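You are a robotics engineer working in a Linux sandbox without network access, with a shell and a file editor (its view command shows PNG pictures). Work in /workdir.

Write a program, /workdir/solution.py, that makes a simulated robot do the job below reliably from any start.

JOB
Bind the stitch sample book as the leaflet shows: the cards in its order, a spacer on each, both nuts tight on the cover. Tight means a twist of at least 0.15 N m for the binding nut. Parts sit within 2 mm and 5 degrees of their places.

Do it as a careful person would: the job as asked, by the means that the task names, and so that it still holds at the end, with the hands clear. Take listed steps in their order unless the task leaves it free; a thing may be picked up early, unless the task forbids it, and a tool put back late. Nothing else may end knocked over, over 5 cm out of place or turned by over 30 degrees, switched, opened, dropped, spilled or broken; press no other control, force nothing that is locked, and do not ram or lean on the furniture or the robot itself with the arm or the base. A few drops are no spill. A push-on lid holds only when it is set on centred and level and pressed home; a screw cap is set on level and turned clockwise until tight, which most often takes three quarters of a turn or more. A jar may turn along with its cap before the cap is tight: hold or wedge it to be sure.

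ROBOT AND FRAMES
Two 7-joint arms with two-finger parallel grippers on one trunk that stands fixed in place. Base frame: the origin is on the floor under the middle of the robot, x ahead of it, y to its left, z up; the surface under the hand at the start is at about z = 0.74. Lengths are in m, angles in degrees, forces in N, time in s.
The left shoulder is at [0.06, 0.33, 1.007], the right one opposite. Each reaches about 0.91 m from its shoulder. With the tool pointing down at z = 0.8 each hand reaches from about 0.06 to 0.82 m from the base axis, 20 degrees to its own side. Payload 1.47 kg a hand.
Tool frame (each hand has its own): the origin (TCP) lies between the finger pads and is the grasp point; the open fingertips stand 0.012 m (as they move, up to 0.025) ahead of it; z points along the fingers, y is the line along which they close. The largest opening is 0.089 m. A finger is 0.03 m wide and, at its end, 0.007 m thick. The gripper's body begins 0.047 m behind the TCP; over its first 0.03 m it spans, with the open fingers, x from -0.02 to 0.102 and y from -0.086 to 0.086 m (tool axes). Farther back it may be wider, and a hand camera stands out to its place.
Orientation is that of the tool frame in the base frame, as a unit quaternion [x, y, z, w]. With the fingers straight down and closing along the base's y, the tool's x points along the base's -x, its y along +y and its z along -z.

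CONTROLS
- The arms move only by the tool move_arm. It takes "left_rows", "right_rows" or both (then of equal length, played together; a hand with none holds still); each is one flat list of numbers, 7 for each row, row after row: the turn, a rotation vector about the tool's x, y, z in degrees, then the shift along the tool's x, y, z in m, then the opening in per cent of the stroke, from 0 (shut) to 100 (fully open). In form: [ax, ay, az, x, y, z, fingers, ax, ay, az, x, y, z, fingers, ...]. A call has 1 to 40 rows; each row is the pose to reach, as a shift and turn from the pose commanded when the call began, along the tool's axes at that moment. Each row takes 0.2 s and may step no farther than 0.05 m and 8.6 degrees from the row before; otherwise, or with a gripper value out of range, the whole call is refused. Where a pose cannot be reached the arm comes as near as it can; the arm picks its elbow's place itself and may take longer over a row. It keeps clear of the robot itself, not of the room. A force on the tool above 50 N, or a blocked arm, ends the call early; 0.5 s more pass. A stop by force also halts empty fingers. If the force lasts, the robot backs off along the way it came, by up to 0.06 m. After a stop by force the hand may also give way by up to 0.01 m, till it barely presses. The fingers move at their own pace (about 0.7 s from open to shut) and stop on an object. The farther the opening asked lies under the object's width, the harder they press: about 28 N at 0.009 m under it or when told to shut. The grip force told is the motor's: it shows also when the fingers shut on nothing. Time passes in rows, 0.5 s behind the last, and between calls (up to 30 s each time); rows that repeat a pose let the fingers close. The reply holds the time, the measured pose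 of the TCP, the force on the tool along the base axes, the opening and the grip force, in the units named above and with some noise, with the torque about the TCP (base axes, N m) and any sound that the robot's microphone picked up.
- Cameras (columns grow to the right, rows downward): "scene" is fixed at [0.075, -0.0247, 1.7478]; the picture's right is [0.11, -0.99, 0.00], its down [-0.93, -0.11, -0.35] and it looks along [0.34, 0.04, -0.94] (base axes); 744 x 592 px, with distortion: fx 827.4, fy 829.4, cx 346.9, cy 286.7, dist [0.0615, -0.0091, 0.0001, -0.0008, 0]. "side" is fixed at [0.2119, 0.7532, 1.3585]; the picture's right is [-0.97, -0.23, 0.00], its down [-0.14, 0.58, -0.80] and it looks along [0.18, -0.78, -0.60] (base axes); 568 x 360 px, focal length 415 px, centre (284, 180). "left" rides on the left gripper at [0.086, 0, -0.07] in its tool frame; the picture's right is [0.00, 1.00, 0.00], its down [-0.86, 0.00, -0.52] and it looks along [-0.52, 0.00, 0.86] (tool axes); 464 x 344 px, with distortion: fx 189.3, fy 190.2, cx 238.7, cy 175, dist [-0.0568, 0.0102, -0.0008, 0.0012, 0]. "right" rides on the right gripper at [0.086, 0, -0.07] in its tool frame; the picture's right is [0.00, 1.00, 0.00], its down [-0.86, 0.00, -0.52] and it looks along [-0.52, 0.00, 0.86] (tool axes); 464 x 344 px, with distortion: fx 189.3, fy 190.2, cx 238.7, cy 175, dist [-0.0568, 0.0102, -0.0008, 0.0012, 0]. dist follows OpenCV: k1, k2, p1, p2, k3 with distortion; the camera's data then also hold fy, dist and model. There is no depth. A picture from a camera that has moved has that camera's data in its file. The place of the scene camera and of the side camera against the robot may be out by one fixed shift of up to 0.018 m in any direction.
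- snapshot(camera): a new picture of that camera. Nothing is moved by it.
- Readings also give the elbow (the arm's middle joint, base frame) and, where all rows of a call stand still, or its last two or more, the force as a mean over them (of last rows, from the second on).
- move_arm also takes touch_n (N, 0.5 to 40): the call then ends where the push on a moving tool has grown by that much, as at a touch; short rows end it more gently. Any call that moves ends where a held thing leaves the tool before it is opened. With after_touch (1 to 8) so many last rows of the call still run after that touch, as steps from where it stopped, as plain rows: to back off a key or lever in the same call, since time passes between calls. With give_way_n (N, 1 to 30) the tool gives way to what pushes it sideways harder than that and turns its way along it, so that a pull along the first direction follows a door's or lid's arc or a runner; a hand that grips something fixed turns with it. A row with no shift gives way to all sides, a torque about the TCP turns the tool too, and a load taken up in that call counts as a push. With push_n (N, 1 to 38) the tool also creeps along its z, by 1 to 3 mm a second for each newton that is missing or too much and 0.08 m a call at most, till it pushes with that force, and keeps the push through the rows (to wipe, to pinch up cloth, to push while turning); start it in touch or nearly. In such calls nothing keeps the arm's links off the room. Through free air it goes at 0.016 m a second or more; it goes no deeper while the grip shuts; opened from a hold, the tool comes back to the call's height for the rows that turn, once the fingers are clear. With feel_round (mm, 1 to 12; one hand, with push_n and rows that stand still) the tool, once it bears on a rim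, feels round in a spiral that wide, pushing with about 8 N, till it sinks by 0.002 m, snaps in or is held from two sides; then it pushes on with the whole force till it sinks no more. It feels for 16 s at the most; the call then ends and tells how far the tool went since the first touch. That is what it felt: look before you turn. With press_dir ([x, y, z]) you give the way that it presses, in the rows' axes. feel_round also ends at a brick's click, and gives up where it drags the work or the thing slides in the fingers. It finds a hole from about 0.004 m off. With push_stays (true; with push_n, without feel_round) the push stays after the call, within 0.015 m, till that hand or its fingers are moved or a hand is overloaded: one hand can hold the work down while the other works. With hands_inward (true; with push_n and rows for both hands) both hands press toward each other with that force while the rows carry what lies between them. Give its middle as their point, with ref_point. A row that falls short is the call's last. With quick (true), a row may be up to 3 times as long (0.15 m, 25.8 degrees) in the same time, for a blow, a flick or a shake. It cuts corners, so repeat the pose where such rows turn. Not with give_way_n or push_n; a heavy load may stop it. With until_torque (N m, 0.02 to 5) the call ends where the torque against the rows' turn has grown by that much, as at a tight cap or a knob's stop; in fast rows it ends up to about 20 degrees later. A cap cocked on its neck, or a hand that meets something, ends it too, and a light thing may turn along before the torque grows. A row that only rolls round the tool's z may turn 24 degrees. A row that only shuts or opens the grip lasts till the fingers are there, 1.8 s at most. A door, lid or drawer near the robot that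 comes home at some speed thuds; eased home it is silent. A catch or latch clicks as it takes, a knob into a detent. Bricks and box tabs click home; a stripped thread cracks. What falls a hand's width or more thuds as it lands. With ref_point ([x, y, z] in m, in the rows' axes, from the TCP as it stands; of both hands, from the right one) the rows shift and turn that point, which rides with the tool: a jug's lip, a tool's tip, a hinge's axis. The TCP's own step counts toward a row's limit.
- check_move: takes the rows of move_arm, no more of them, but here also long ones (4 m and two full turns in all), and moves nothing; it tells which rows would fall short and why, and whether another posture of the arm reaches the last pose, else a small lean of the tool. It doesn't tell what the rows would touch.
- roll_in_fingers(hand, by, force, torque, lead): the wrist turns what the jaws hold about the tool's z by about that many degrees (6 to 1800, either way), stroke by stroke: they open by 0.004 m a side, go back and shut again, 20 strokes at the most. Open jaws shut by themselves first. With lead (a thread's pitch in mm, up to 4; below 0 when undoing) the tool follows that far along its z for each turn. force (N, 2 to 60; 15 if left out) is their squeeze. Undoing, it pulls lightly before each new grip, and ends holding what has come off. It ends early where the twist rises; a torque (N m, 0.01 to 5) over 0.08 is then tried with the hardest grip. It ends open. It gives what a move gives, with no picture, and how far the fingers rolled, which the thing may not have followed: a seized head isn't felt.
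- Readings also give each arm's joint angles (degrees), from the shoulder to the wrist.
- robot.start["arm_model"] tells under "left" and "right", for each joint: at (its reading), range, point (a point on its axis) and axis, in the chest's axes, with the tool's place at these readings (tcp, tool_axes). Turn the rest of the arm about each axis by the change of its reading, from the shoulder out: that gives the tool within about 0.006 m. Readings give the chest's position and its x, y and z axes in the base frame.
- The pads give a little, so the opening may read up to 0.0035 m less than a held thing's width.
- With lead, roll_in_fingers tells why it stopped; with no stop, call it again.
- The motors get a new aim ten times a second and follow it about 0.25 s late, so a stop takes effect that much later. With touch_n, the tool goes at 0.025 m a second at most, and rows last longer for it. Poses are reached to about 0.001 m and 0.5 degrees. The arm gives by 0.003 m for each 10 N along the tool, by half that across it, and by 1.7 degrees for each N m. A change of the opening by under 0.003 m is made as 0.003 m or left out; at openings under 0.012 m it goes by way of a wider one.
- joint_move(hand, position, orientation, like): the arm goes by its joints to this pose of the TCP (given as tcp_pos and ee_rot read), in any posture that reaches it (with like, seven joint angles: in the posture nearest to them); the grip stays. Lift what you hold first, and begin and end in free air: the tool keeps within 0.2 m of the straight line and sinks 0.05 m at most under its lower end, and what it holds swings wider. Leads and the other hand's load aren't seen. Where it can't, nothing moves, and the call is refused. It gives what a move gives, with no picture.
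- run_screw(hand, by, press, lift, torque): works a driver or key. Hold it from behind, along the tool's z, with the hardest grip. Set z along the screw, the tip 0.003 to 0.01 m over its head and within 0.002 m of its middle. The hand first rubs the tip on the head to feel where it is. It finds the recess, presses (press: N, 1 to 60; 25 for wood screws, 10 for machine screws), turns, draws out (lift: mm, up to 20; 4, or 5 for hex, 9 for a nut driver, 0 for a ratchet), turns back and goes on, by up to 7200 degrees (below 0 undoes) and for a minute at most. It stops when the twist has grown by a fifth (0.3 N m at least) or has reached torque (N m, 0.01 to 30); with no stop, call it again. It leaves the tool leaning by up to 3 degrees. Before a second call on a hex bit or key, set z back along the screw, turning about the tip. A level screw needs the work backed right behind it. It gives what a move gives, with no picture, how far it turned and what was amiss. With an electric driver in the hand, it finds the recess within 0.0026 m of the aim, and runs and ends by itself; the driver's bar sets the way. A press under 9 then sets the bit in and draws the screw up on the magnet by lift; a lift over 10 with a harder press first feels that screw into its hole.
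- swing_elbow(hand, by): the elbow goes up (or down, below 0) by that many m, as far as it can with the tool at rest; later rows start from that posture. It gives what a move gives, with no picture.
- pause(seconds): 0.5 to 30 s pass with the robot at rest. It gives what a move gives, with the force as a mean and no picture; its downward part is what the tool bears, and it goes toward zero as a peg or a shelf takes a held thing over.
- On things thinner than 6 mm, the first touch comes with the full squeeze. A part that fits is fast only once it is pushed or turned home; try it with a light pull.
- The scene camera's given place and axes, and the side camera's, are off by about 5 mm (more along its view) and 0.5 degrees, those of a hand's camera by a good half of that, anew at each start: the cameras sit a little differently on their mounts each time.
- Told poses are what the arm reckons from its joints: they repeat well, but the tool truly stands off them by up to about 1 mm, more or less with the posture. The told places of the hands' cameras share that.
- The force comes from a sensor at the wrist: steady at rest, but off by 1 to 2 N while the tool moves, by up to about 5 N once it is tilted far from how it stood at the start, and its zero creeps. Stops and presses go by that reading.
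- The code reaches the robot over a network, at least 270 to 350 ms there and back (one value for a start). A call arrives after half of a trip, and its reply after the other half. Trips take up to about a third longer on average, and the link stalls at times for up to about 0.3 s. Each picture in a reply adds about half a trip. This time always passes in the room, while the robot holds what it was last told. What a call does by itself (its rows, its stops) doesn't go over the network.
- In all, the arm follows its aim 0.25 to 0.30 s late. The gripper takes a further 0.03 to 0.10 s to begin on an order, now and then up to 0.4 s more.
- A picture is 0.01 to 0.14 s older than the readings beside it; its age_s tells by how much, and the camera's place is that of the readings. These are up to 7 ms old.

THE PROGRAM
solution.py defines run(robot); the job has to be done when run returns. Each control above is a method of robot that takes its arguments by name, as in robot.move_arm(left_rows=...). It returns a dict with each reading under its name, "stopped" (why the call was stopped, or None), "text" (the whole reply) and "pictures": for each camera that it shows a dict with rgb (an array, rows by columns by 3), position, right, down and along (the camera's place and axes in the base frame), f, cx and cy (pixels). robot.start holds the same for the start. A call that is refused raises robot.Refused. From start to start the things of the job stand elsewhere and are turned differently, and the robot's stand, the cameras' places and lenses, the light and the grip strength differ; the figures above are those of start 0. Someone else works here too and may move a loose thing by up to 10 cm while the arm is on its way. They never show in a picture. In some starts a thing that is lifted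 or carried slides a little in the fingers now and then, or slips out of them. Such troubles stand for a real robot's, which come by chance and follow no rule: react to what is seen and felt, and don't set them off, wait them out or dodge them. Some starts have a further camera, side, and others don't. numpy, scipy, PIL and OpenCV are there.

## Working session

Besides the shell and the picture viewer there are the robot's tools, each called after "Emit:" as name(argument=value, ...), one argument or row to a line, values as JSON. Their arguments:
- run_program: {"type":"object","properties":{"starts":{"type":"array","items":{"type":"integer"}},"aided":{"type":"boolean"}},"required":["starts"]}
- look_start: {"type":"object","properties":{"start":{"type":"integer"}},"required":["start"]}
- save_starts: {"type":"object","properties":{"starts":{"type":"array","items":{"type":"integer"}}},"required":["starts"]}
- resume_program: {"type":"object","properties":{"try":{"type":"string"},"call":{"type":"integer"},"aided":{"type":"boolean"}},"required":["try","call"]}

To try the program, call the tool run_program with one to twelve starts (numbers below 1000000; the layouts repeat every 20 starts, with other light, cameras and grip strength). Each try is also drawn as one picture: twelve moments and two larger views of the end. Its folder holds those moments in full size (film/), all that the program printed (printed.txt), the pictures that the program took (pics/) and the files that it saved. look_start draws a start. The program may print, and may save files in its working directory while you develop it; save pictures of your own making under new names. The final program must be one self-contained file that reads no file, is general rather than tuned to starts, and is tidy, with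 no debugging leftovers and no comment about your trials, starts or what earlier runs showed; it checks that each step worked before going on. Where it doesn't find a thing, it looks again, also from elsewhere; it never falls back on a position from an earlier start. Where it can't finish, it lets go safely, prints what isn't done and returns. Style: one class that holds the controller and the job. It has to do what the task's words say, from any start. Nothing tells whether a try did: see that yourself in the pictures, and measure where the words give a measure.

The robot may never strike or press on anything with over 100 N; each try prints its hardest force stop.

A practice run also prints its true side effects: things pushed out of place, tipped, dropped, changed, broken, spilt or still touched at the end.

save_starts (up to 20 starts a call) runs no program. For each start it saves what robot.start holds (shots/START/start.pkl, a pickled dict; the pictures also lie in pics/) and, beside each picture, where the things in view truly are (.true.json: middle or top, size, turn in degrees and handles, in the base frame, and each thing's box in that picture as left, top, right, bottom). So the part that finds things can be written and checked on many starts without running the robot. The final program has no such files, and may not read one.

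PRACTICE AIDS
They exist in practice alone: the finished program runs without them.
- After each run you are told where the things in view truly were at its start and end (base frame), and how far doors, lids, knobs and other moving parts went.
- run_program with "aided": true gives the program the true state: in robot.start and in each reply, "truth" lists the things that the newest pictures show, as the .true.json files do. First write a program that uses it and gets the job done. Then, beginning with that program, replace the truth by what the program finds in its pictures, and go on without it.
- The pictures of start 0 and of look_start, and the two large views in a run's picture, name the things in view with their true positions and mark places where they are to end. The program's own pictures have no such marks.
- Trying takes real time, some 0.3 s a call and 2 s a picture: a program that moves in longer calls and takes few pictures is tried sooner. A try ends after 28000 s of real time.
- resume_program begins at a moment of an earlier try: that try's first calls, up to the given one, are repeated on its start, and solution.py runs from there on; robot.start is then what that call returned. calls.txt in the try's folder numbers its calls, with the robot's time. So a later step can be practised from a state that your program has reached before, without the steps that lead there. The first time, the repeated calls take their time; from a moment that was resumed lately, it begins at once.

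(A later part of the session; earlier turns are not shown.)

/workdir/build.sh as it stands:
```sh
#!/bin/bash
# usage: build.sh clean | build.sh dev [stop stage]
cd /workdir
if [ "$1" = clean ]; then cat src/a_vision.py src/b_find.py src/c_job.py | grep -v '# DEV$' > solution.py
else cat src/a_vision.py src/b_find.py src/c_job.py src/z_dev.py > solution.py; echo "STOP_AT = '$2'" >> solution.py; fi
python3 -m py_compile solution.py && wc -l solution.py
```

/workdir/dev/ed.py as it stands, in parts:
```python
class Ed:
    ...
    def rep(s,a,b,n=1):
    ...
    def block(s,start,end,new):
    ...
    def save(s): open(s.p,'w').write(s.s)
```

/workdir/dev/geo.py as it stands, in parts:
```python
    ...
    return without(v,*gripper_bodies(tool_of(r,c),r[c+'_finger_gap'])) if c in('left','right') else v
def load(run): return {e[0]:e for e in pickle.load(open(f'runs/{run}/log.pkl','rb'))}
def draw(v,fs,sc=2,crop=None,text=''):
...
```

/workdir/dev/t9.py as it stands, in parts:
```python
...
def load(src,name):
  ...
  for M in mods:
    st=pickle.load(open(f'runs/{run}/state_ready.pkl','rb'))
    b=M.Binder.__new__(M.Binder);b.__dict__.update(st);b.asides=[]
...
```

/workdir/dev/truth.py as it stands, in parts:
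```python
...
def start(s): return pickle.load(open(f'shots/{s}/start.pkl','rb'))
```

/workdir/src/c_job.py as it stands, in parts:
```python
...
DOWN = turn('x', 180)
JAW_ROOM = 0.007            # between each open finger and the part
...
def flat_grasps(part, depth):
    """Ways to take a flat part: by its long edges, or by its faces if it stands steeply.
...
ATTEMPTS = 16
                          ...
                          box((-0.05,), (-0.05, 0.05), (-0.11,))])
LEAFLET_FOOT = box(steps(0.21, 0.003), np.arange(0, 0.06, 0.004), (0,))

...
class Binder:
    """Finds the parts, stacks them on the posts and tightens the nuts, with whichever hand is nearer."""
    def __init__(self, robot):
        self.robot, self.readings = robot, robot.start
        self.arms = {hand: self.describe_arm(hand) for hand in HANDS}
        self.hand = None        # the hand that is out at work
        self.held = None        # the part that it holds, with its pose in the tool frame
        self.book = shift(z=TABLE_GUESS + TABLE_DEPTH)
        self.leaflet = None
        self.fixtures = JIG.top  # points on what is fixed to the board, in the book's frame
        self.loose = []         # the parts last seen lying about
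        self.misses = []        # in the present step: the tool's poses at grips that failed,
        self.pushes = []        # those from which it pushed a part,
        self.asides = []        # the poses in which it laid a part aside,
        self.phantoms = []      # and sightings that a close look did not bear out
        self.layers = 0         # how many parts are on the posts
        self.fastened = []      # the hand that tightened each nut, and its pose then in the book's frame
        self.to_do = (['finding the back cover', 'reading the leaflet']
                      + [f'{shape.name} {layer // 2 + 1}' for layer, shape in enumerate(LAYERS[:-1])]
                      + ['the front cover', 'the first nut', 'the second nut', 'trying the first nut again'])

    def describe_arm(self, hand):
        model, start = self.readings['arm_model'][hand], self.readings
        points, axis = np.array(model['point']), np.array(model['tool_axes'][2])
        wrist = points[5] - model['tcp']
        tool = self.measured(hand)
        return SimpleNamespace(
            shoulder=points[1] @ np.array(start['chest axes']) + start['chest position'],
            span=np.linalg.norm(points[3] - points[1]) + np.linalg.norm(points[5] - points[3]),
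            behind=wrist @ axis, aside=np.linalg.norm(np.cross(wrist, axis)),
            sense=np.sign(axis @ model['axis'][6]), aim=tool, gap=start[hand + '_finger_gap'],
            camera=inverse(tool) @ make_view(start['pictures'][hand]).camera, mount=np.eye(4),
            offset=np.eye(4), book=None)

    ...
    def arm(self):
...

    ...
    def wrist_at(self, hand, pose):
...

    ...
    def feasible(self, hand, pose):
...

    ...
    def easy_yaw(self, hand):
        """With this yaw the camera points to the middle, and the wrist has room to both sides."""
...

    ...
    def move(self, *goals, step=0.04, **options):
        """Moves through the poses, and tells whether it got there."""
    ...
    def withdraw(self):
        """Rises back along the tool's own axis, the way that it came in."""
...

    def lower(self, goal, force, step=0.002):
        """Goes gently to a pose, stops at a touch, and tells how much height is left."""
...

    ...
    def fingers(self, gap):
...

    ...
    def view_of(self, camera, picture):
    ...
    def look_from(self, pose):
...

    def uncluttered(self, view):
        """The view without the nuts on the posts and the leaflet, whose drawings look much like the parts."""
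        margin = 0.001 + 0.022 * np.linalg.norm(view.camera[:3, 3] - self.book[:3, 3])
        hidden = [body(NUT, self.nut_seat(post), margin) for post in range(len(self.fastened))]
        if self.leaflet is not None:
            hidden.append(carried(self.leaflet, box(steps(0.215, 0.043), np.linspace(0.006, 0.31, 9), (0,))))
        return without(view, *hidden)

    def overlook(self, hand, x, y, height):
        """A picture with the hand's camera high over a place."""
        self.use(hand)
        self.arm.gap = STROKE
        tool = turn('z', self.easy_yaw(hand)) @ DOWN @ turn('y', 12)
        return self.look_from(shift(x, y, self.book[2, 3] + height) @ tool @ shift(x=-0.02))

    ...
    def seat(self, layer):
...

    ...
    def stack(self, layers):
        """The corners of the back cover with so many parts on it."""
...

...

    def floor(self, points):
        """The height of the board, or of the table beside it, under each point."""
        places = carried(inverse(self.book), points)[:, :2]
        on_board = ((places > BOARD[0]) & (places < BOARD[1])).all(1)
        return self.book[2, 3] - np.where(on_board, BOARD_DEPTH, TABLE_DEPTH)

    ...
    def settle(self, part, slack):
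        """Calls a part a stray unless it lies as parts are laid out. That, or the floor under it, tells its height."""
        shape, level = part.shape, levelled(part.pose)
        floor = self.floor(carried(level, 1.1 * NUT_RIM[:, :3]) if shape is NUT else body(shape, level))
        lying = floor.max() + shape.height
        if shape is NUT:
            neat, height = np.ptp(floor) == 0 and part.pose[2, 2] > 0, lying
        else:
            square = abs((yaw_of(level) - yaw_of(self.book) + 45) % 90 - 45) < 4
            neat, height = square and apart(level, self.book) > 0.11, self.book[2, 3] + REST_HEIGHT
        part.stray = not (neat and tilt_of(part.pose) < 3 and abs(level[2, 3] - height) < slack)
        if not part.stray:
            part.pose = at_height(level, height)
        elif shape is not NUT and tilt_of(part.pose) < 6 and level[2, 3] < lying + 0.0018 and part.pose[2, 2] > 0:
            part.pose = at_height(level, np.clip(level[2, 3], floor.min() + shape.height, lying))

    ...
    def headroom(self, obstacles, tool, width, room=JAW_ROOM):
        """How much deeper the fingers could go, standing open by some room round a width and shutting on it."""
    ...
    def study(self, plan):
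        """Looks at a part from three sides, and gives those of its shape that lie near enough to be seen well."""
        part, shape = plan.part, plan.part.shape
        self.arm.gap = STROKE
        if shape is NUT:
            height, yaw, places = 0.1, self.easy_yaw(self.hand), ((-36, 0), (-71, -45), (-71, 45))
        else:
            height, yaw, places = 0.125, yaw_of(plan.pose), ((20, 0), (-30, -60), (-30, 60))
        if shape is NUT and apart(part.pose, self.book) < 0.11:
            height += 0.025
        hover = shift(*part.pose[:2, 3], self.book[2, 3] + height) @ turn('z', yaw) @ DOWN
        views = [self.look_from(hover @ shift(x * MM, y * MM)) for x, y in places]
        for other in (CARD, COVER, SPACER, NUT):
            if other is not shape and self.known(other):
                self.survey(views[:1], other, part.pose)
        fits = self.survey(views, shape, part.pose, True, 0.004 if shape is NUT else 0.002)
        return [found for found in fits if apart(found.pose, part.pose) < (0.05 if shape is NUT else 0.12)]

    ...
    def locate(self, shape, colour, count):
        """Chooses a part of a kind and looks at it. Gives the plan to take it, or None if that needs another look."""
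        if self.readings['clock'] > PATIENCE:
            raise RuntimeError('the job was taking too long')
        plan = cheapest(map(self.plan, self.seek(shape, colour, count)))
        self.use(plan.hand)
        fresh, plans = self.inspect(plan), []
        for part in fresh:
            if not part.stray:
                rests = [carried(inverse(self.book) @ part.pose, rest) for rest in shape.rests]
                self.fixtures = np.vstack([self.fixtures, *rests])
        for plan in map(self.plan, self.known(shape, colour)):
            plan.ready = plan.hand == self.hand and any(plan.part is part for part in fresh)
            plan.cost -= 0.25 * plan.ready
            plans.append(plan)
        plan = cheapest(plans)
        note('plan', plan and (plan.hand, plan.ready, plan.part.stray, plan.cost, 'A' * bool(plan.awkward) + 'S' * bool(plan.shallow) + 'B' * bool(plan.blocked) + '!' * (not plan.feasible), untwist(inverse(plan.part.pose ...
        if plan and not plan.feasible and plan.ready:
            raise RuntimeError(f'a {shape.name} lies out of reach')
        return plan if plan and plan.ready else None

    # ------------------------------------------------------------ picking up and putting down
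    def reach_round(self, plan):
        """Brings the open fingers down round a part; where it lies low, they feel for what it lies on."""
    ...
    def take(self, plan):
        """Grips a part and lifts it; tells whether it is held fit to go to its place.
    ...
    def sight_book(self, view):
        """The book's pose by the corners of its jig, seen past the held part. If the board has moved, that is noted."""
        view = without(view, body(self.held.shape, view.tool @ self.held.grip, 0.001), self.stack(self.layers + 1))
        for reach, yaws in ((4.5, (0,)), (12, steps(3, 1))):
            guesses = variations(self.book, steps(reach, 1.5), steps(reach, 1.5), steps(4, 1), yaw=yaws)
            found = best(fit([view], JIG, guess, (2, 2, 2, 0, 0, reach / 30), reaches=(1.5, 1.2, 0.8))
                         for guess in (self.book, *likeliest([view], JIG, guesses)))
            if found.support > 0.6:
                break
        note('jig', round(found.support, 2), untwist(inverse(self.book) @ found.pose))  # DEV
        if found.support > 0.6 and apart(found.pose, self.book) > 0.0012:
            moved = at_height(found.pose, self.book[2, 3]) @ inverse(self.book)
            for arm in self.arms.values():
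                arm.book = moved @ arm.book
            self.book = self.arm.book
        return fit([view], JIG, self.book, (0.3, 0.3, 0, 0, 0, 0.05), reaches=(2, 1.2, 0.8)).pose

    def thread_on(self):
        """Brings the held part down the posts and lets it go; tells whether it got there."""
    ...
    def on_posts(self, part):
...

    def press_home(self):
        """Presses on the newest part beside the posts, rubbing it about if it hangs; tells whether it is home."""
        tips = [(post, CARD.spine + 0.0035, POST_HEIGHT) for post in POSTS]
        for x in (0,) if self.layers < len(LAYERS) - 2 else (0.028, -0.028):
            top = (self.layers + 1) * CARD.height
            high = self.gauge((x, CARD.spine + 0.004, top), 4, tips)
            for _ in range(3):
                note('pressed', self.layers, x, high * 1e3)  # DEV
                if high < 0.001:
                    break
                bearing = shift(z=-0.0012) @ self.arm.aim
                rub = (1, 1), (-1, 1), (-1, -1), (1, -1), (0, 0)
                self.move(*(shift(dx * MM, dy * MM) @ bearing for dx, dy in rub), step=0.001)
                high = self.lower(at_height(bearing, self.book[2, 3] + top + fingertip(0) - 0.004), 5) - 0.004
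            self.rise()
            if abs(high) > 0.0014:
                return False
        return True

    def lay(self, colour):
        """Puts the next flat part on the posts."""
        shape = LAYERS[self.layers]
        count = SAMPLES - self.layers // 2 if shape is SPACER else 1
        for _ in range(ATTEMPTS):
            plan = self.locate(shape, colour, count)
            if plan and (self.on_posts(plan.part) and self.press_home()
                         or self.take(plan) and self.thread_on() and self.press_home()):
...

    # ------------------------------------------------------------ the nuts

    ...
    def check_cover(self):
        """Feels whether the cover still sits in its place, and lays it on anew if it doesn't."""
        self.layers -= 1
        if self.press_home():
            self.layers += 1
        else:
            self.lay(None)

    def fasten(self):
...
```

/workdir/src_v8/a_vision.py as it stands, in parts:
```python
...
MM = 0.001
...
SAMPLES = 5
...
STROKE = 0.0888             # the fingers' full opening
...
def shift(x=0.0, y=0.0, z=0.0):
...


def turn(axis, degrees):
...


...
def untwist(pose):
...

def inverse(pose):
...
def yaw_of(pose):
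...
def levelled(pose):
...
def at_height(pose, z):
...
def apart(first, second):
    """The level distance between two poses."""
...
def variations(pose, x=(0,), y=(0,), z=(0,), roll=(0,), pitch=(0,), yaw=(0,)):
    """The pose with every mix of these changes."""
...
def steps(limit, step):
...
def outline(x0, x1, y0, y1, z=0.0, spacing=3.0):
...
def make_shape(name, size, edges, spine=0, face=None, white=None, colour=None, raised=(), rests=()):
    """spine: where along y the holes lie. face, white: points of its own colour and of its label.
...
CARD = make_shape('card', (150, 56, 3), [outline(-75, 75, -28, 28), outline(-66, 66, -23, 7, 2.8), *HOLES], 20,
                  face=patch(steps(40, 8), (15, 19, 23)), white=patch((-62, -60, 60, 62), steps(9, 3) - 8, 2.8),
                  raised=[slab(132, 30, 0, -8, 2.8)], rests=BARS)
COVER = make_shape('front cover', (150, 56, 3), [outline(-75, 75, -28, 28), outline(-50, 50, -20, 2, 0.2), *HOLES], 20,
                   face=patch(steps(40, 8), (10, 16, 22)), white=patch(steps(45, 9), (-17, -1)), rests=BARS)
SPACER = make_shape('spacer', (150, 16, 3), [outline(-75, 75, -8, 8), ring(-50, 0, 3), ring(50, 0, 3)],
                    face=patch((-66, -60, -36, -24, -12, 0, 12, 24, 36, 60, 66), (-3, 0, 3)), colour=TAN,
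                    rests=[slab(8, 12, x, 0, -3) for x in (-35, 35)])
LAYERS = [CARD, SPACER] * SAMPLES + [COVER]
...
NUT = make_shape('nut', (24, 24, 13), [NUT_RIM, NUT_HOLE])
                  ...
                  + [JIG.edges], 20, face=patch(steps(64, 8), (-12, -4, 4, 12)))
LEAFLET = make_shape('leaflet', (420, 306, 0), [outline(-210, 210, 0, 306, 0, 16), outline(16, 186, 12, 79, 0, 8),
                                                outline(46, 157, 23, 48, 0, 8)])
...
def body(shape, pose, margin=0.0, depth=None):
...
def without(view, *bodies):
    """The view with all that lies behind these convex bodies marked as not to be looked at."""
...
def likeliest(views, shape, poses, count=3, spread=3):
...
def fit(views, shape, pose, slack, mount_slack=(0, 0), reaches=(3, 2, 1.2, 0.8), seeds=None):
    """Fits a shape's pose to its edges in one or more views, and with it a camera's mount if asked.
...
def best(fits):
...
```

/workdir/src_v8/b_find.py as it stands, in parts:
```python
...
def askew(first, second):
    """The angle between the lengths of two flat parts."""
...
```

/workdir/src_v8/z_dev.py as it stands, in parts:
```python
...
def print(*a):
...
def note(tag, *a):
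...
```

```bash
cd /workdir && cp -r src src_v9 && python3 - <<'E'
import sys; sys.path.insert(0,'dev')
from ed import Ed
e=Ed('src/a_vision.py')
e.rep('''LEAFLET = make_shape(''','''BARE_BACK = make_shape('back cover', (154, 60, 3), [outline(-77, 77, -30, 30)], 20)     # without its jig
LEAFLET = make_shape(''')
e.save()
e=Ed('src/c_job.py')
e.rep('''LEAFLET_FOOT = ''','''ROUND_FLAT = (20, 0), (-30, -60), (-30, 60)     # where the tool stands (mm) for three looks at a flat part,
ROUND_NUT = (-36, 0), (-71, -45), (-71, 45)     # and at a nut
LEAFLET_FOOT = ''')
e.rep('''        self.layers = 0         # how many''','''        self.waverings = 0      # how many close looks in a row have led to no grip
        self.layers = 0         # how many''')
e.rep('''    def uncluttered(self, view):''','''    def look_round(self, pose, height, yaw, places):
        """Pictures from some places round a pose, at a height over the book."""
        self.arm.gap = STROKE
        hover = shift(*pose[:2, 3], self.book[2, 3] + height) @ turn('z', yaw) @ DOWN
        return [self.look_from(hover @ shift(x * MM, y * MM)) for x, y in places]

    def uncluttered(self, view):''')
e.block('''        self.arm.gap = STROKE
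        if shape is NUT:
            height, yaw, places''','''        for other in (CARD, COVER, SPACER, NUT):''','''        if shape is NUT:
            height = 0.125 if self.near_book(part) else 0.1
            views = self.look_round(part.pose, height, self.easy_yaw(self.hand), ROUND_NUT)
        else:
            views = self.look_round(part.pose, 0.125, yaw_of(plan.pose), ROUND_FLAT)
''')
e.rep('''    def floor(self, points):''','''    def near_book(self, part):
        return apart(part.pose, self.book) < 0.11

    def floor(self, points):''')
e.rep('''square and apart(level, self.book) > 0.11, self''','''square and not self.near_book(part), self''')
e.rep('''            plan.cost -= 0.25 * plan.ready
''','''            plan.cost -= (0.25 + self.waverings) * plan.ready
''')
e.rep('''        if plan and not plan.feasible and plan.ready:
            raise RuntimeError(f'a {shape.name} lies out of reach')
        return plan if plan and plan.ready else None
''','''        if not (plan and plan.ready):
            self.waverings += 1
            return None
        if not plan.feasible:
            raise RuntimeError(f'a {shape.name} lies out of reach')
        self.waverings = 0
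        return plan
''')
e.rep('''seen past the held part. If the board has moved, that is noted."""
        view = without(view, body(self.held.shape, view.tool @ self.held.grip, 0.001), self.stack(self.layers + 1))
''','''seen past any held part. If the board has moved, that is noted."""
        held = [body(self.held.shape, view.tool @ self.held.grip, 0.001)] if self.held else []
        view = without(view, *held, self.stack(self.layers + 1))
''')
e.rep('''    def press_home(self):
        """Presses on the newest part beside the posts, rubbing it about if it hangs; tells whether it is home."""''','''    def press_home(self, layer):
        """Presses on the topmost part beside the posts, rubbing it about if it hangs; tells whether it is home."""''')
e.rep('''        for x in (0,) if self.layers < len(LAYERS) - 2 else (0.028, -0.028):
            top = (self.layers + 1) * CARD.height
''','''        for x in (0,) if layer < len(LAYERS) - 2 else (0.028, -0.028):
            top = (layer + 1) * CARD.height
''')
e.rep("note('pressed', self.layers,","note('pressed', layer,")
e.block('''    def lay(self, colour):''','''    # ------------------------------------------------------------ the nuts''','''    def sight_stack(self):
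        """The back cover's pose if it, or the top card on it, is seen to lie off the jig; else None."""
        views = self.look_round(self.book, 0.125, self.easy_yaw(self.hand), ROUND_FLAT)
        self.sight_book(views[0])
        shape, home = (CARD, self.seat((self.layers - 1) // 2 * 2)) if self.layers else (BARE_BACK, self.book)
        guesses = variations(home, steps(18, 3), steps(24, 3), (1,), yaw=steps(15, 1.5))
        found = best(fit(views, shape, guess, (3, 3, 2, 2, 1.5, 2)) for guess in likeliest(views, shape, guesses, 6))
        at_home = fit(views, shape, home, (1, 1, 1, 0.5, 0.5, 0.5), reaches=(1.5, 1.2, 0.8))
        note('STACK', self.layers, found.support, at_home.support, untwist(inverse(home) @ found.pose))  # DEV
        off = apart(found.pose, home) > 0.003 or askew(found.pose, home) > 2.5
        if off and found.support > max(0.6, at_home.support + 0.15):
            return at_height(levelled(found.pose), self.book[2, 3])
        return None

    def shift_stack(self, start, goal):
        """Lifts the back cover by its long edges, with what is on it, from one pose to another."""
        part, nothing = SimpleNamespace(shape=BARE_BACK, pose=start), np.empty((0, 3))
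        grasp = min(flat_grasps(part, 0.003), key=lambda grasp: (
            not self.feasible(self.hand, grasp.pose), grasp.square,
            grasp.cost + abs(self.wrist_at(self.hand, grasp.pose)) / 1500))
        pose = grasp.pose @ shift(z=self.headroom(nothing, grasp.pose, grasp.width) - 0.0004)
        if self.reach_round(SimpleNamespace(part=part, pose=pose, width=grasp.width, shallow=True)):
            self.fingers(grasp.width - 0.012)
            tool, lift = goal @ inverse(start) @ self.arm.aim, shift(z=0.009)
            if self.move(lift @ self.arm.aim, lift @ tool, step=0.004):
                self.lower(shift(z=-0.001) @ tool, 3)
            self.fingers(grasp.width + 2 * JAW_ROOM)
        self.withdraw()

    def straighten(self):
        """Looks whether a mishap has knocked the back cover out of its jig, and if so sets it in again."""
        for _ in range(4):
            pose = self.sight_stack()
            if pose is None:
                return
            self.shift_stack(pose, self.book)
            self.press_home(self.layers - 1)

    def lay(self, colour):
        """Puts the next flat part on the posts."""
        shape, jostled = LAYERS[self.layers], False
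        count = SAMPLES - self.layers // 2 if shape is SPACER else 1
        for _ in range(ATTEMPTS):
            if jostled and not any(self.near_book(part) for part in self.loose if part.shape is not NUT):
                self.straighten()
                jostled = False
            plan = self.locate(shape, colour, count)
            if not plan:
                continue
            jostled = jostled or self.near_book(plan.part)
            home = self.on_posts(plan.part) and self.press_home(self.layers)
            if not home and self.take(plan):
                home, jostled = self.thread_on() and self.press_home(self.layers), True
            if home:
                self.loose = [part for part in self.loose if not self.on_posts(part)]
                self.layers += 1
                return
        raise RuntimeError(f'a {shape.name} would not go onto the posts')

''')
e.rep('''        self.layers -= 1
        if self.press_home():
            self.layers += 1
        else:
            self.lay(None)
''','''        if not self.press_home(self.layers - 1):
            self.layers -= 1
            self.lay(None)
''')
e.save()
E
grep -n "press_home(" src/c_job.py; ./build.sh dev '' ; cat > dev/t10.py <<'E'
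import sys,pickle,time,numpy as np
code=''.join(open(f'src/{f}').read() for f in ('a_vision.py','b_find.py','c_job.py'))
M=type(sys)('m');M.note=lambda tag,*a:print(tag,*[np.round(x*np.repeat([1e3,57.3],3),1) if isinstance(x,np.ndarray) and x.shape==(6,) else x for x in a]) if tag=='STACK' else None
exec(code,M.__dict__)
def test(run,pics,layers):
    st=pickle.load(open(f'runs/{run}/state_ready.pkl','rb'));log=pickle.load(open(f'runs/{run}/log.pkl','rb'))
    b=M.Binder.__new__(M.Binder);b.__dict__.update(st);b.layers=layers;b.hand=log[pics[0]][1];b.book=b.arm.book
    views=[]
    for i in pics:
        _,cam,r,last=log[i];b.readings=last;views.append(b.view_of(cam,r['pictures'][cam]))
    b.look_round=lambda *a:views
    t=time.time();print(run,pics,b.sight_stack() is not None,'%.1fs'%(time.time()-t))
test('032_start1217',[15,16,17],0)
test('032_start1217',[39,40,41],0)
test('032_start1217',[4,5,6],0)
test('032_start1217',[7,8,9],0)
test('032_start1217',[25,26,27],1)
test('032_start1201',[1,2,3],0)
test('032_start1201',[4,5,6],0)
E
python3 dev/t10.py
```

```text
932:    def press_home(self, layer):
987:            self.press_home(self.layers - 1)
1001:            home = self.on_posts(plan.part) and self.press_home(self.layers)
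1003:                home, jostled = self.thread_on() and self.press_home(self.layers), True
1147:        if not self.press_home(self.layers - 1):
2058 solution.py
STACK 0 0.9454634307582177 0.3582283156485598 [ -3.3  13.8   3.1  -1.9   0.9 -11.5]
032_start1217 [15, 16, 17] True 0.7s
STACK 0 0.45494140013842754 0.18257418583505536 [-3.7  9.7  0.8 -0.2  0.2 -7.3]
032_start1217 [39, 40, 41] False 0.6s
STACK 0 0.7883549305379504 0.7751325174319676 [ 0.7 -0.   1.3 -0.1  0.4 -0.1]
032_start1217 [4, 5, 6] False 0.5s
STACK 0 0.7064301809539199 0.7077628628588774 [-0.2 -0.1  0.9 -0.1 -0.3 -0.1]
032_start1217 [7, 8, 9] False 0.5s
STACK 1 0.9879476859542823 0.1975912157896042 [ 3.7 -5.   2.2  0.8  1.4  9.2]
032_start1217 [25, 26, 27] True 0.8s
STACK 0 0.779185652903171 0.7817046798969353 [-0.4  0.1  0.7  0.1 -0.5  0. ]
032_start1201 [1, 2, 3] False 0.6s
STACK 0 0.76719993787855 0.752612471272496 [ 0.   0.   0.5 -0.1 -0.  -0. ]
032_start1201 [4, 5, 6] False 0.6s
```

```bash
cd /workdir && python3 - <<'E'
import json
cfg={1201:(0,(-3,13,-11)),1205:(0,(8,-8,5)),1213:(1,(-3,12,-9)),1214:(2,(4,-10,8)),1216:(3,(-8,0,0)),1218:(4,(0,9,7)),1219:(5,(3,-6,-6)),1220:(0,(0,16,0)),1223:(8,(-3,12,-9)),1227:(1,(10,5,3)),1217:(-3,None),1215:(-7,None)}
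tab={round(sum(json.load(open(f'runs/032_start{s}/pics/000_scene.json'))['position']),4):v for s,v in cfg.items()}
assert len(tab)==12
open('exp/knock.py','w').write('''

TAB = %r


class Knock(Dropper):
    def __init__(self, robot):
        super().__init__(robot)
        key = float(np.sum(robot.start['pictures']['scene']['position']))
        self.at, self.by = TAB[min(TAB, key=lambda k: abs(k - key))]
        if self.by:
            globals()['P_FLAT'] = 0

    def tell(self, what):
        t = self.robot.snapshot(camera=self.hand).get('truth') or []
        t = t.get('things', t) if isinstance(t, dict) else t
        print('EXP', what, 'L%%d t%%.0f' %% (self.layers, self.readings['clock']), [(x['name'][:4], x['centre'], x['yaw'], x['tilt']) for x in t if 'back' in x['name'] or 'board' in x['name']])

    def lay(self, colour):
        if self.by and self.layers == self.at:
            print('EXP false alarm' if self.sight_stack() is not None else 'quiet')
            self.shift_stack(self.book, self.book @ shift(self.by[0] * MM, self.by[1] * MM, 0.003) @ turn('z', self.by[2]))
            self.tell('knocked')
            self.straighten()
            self.tell('after')
        super().lay(colour)
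        if self.layers > abs(self.at):
            raise RuntimeError('dev stop')


make = Knock
''' % tab)
E
./build.sh dev '' && (echo 'SEED=7; P_FLAT=0.10; P_NUT=0.15; P_UP=0.0'; cat exp/d2.py exp/knock.py) >> solution.py && python3 -m py_compile solution.py
```

```text
2058 solution.py
```

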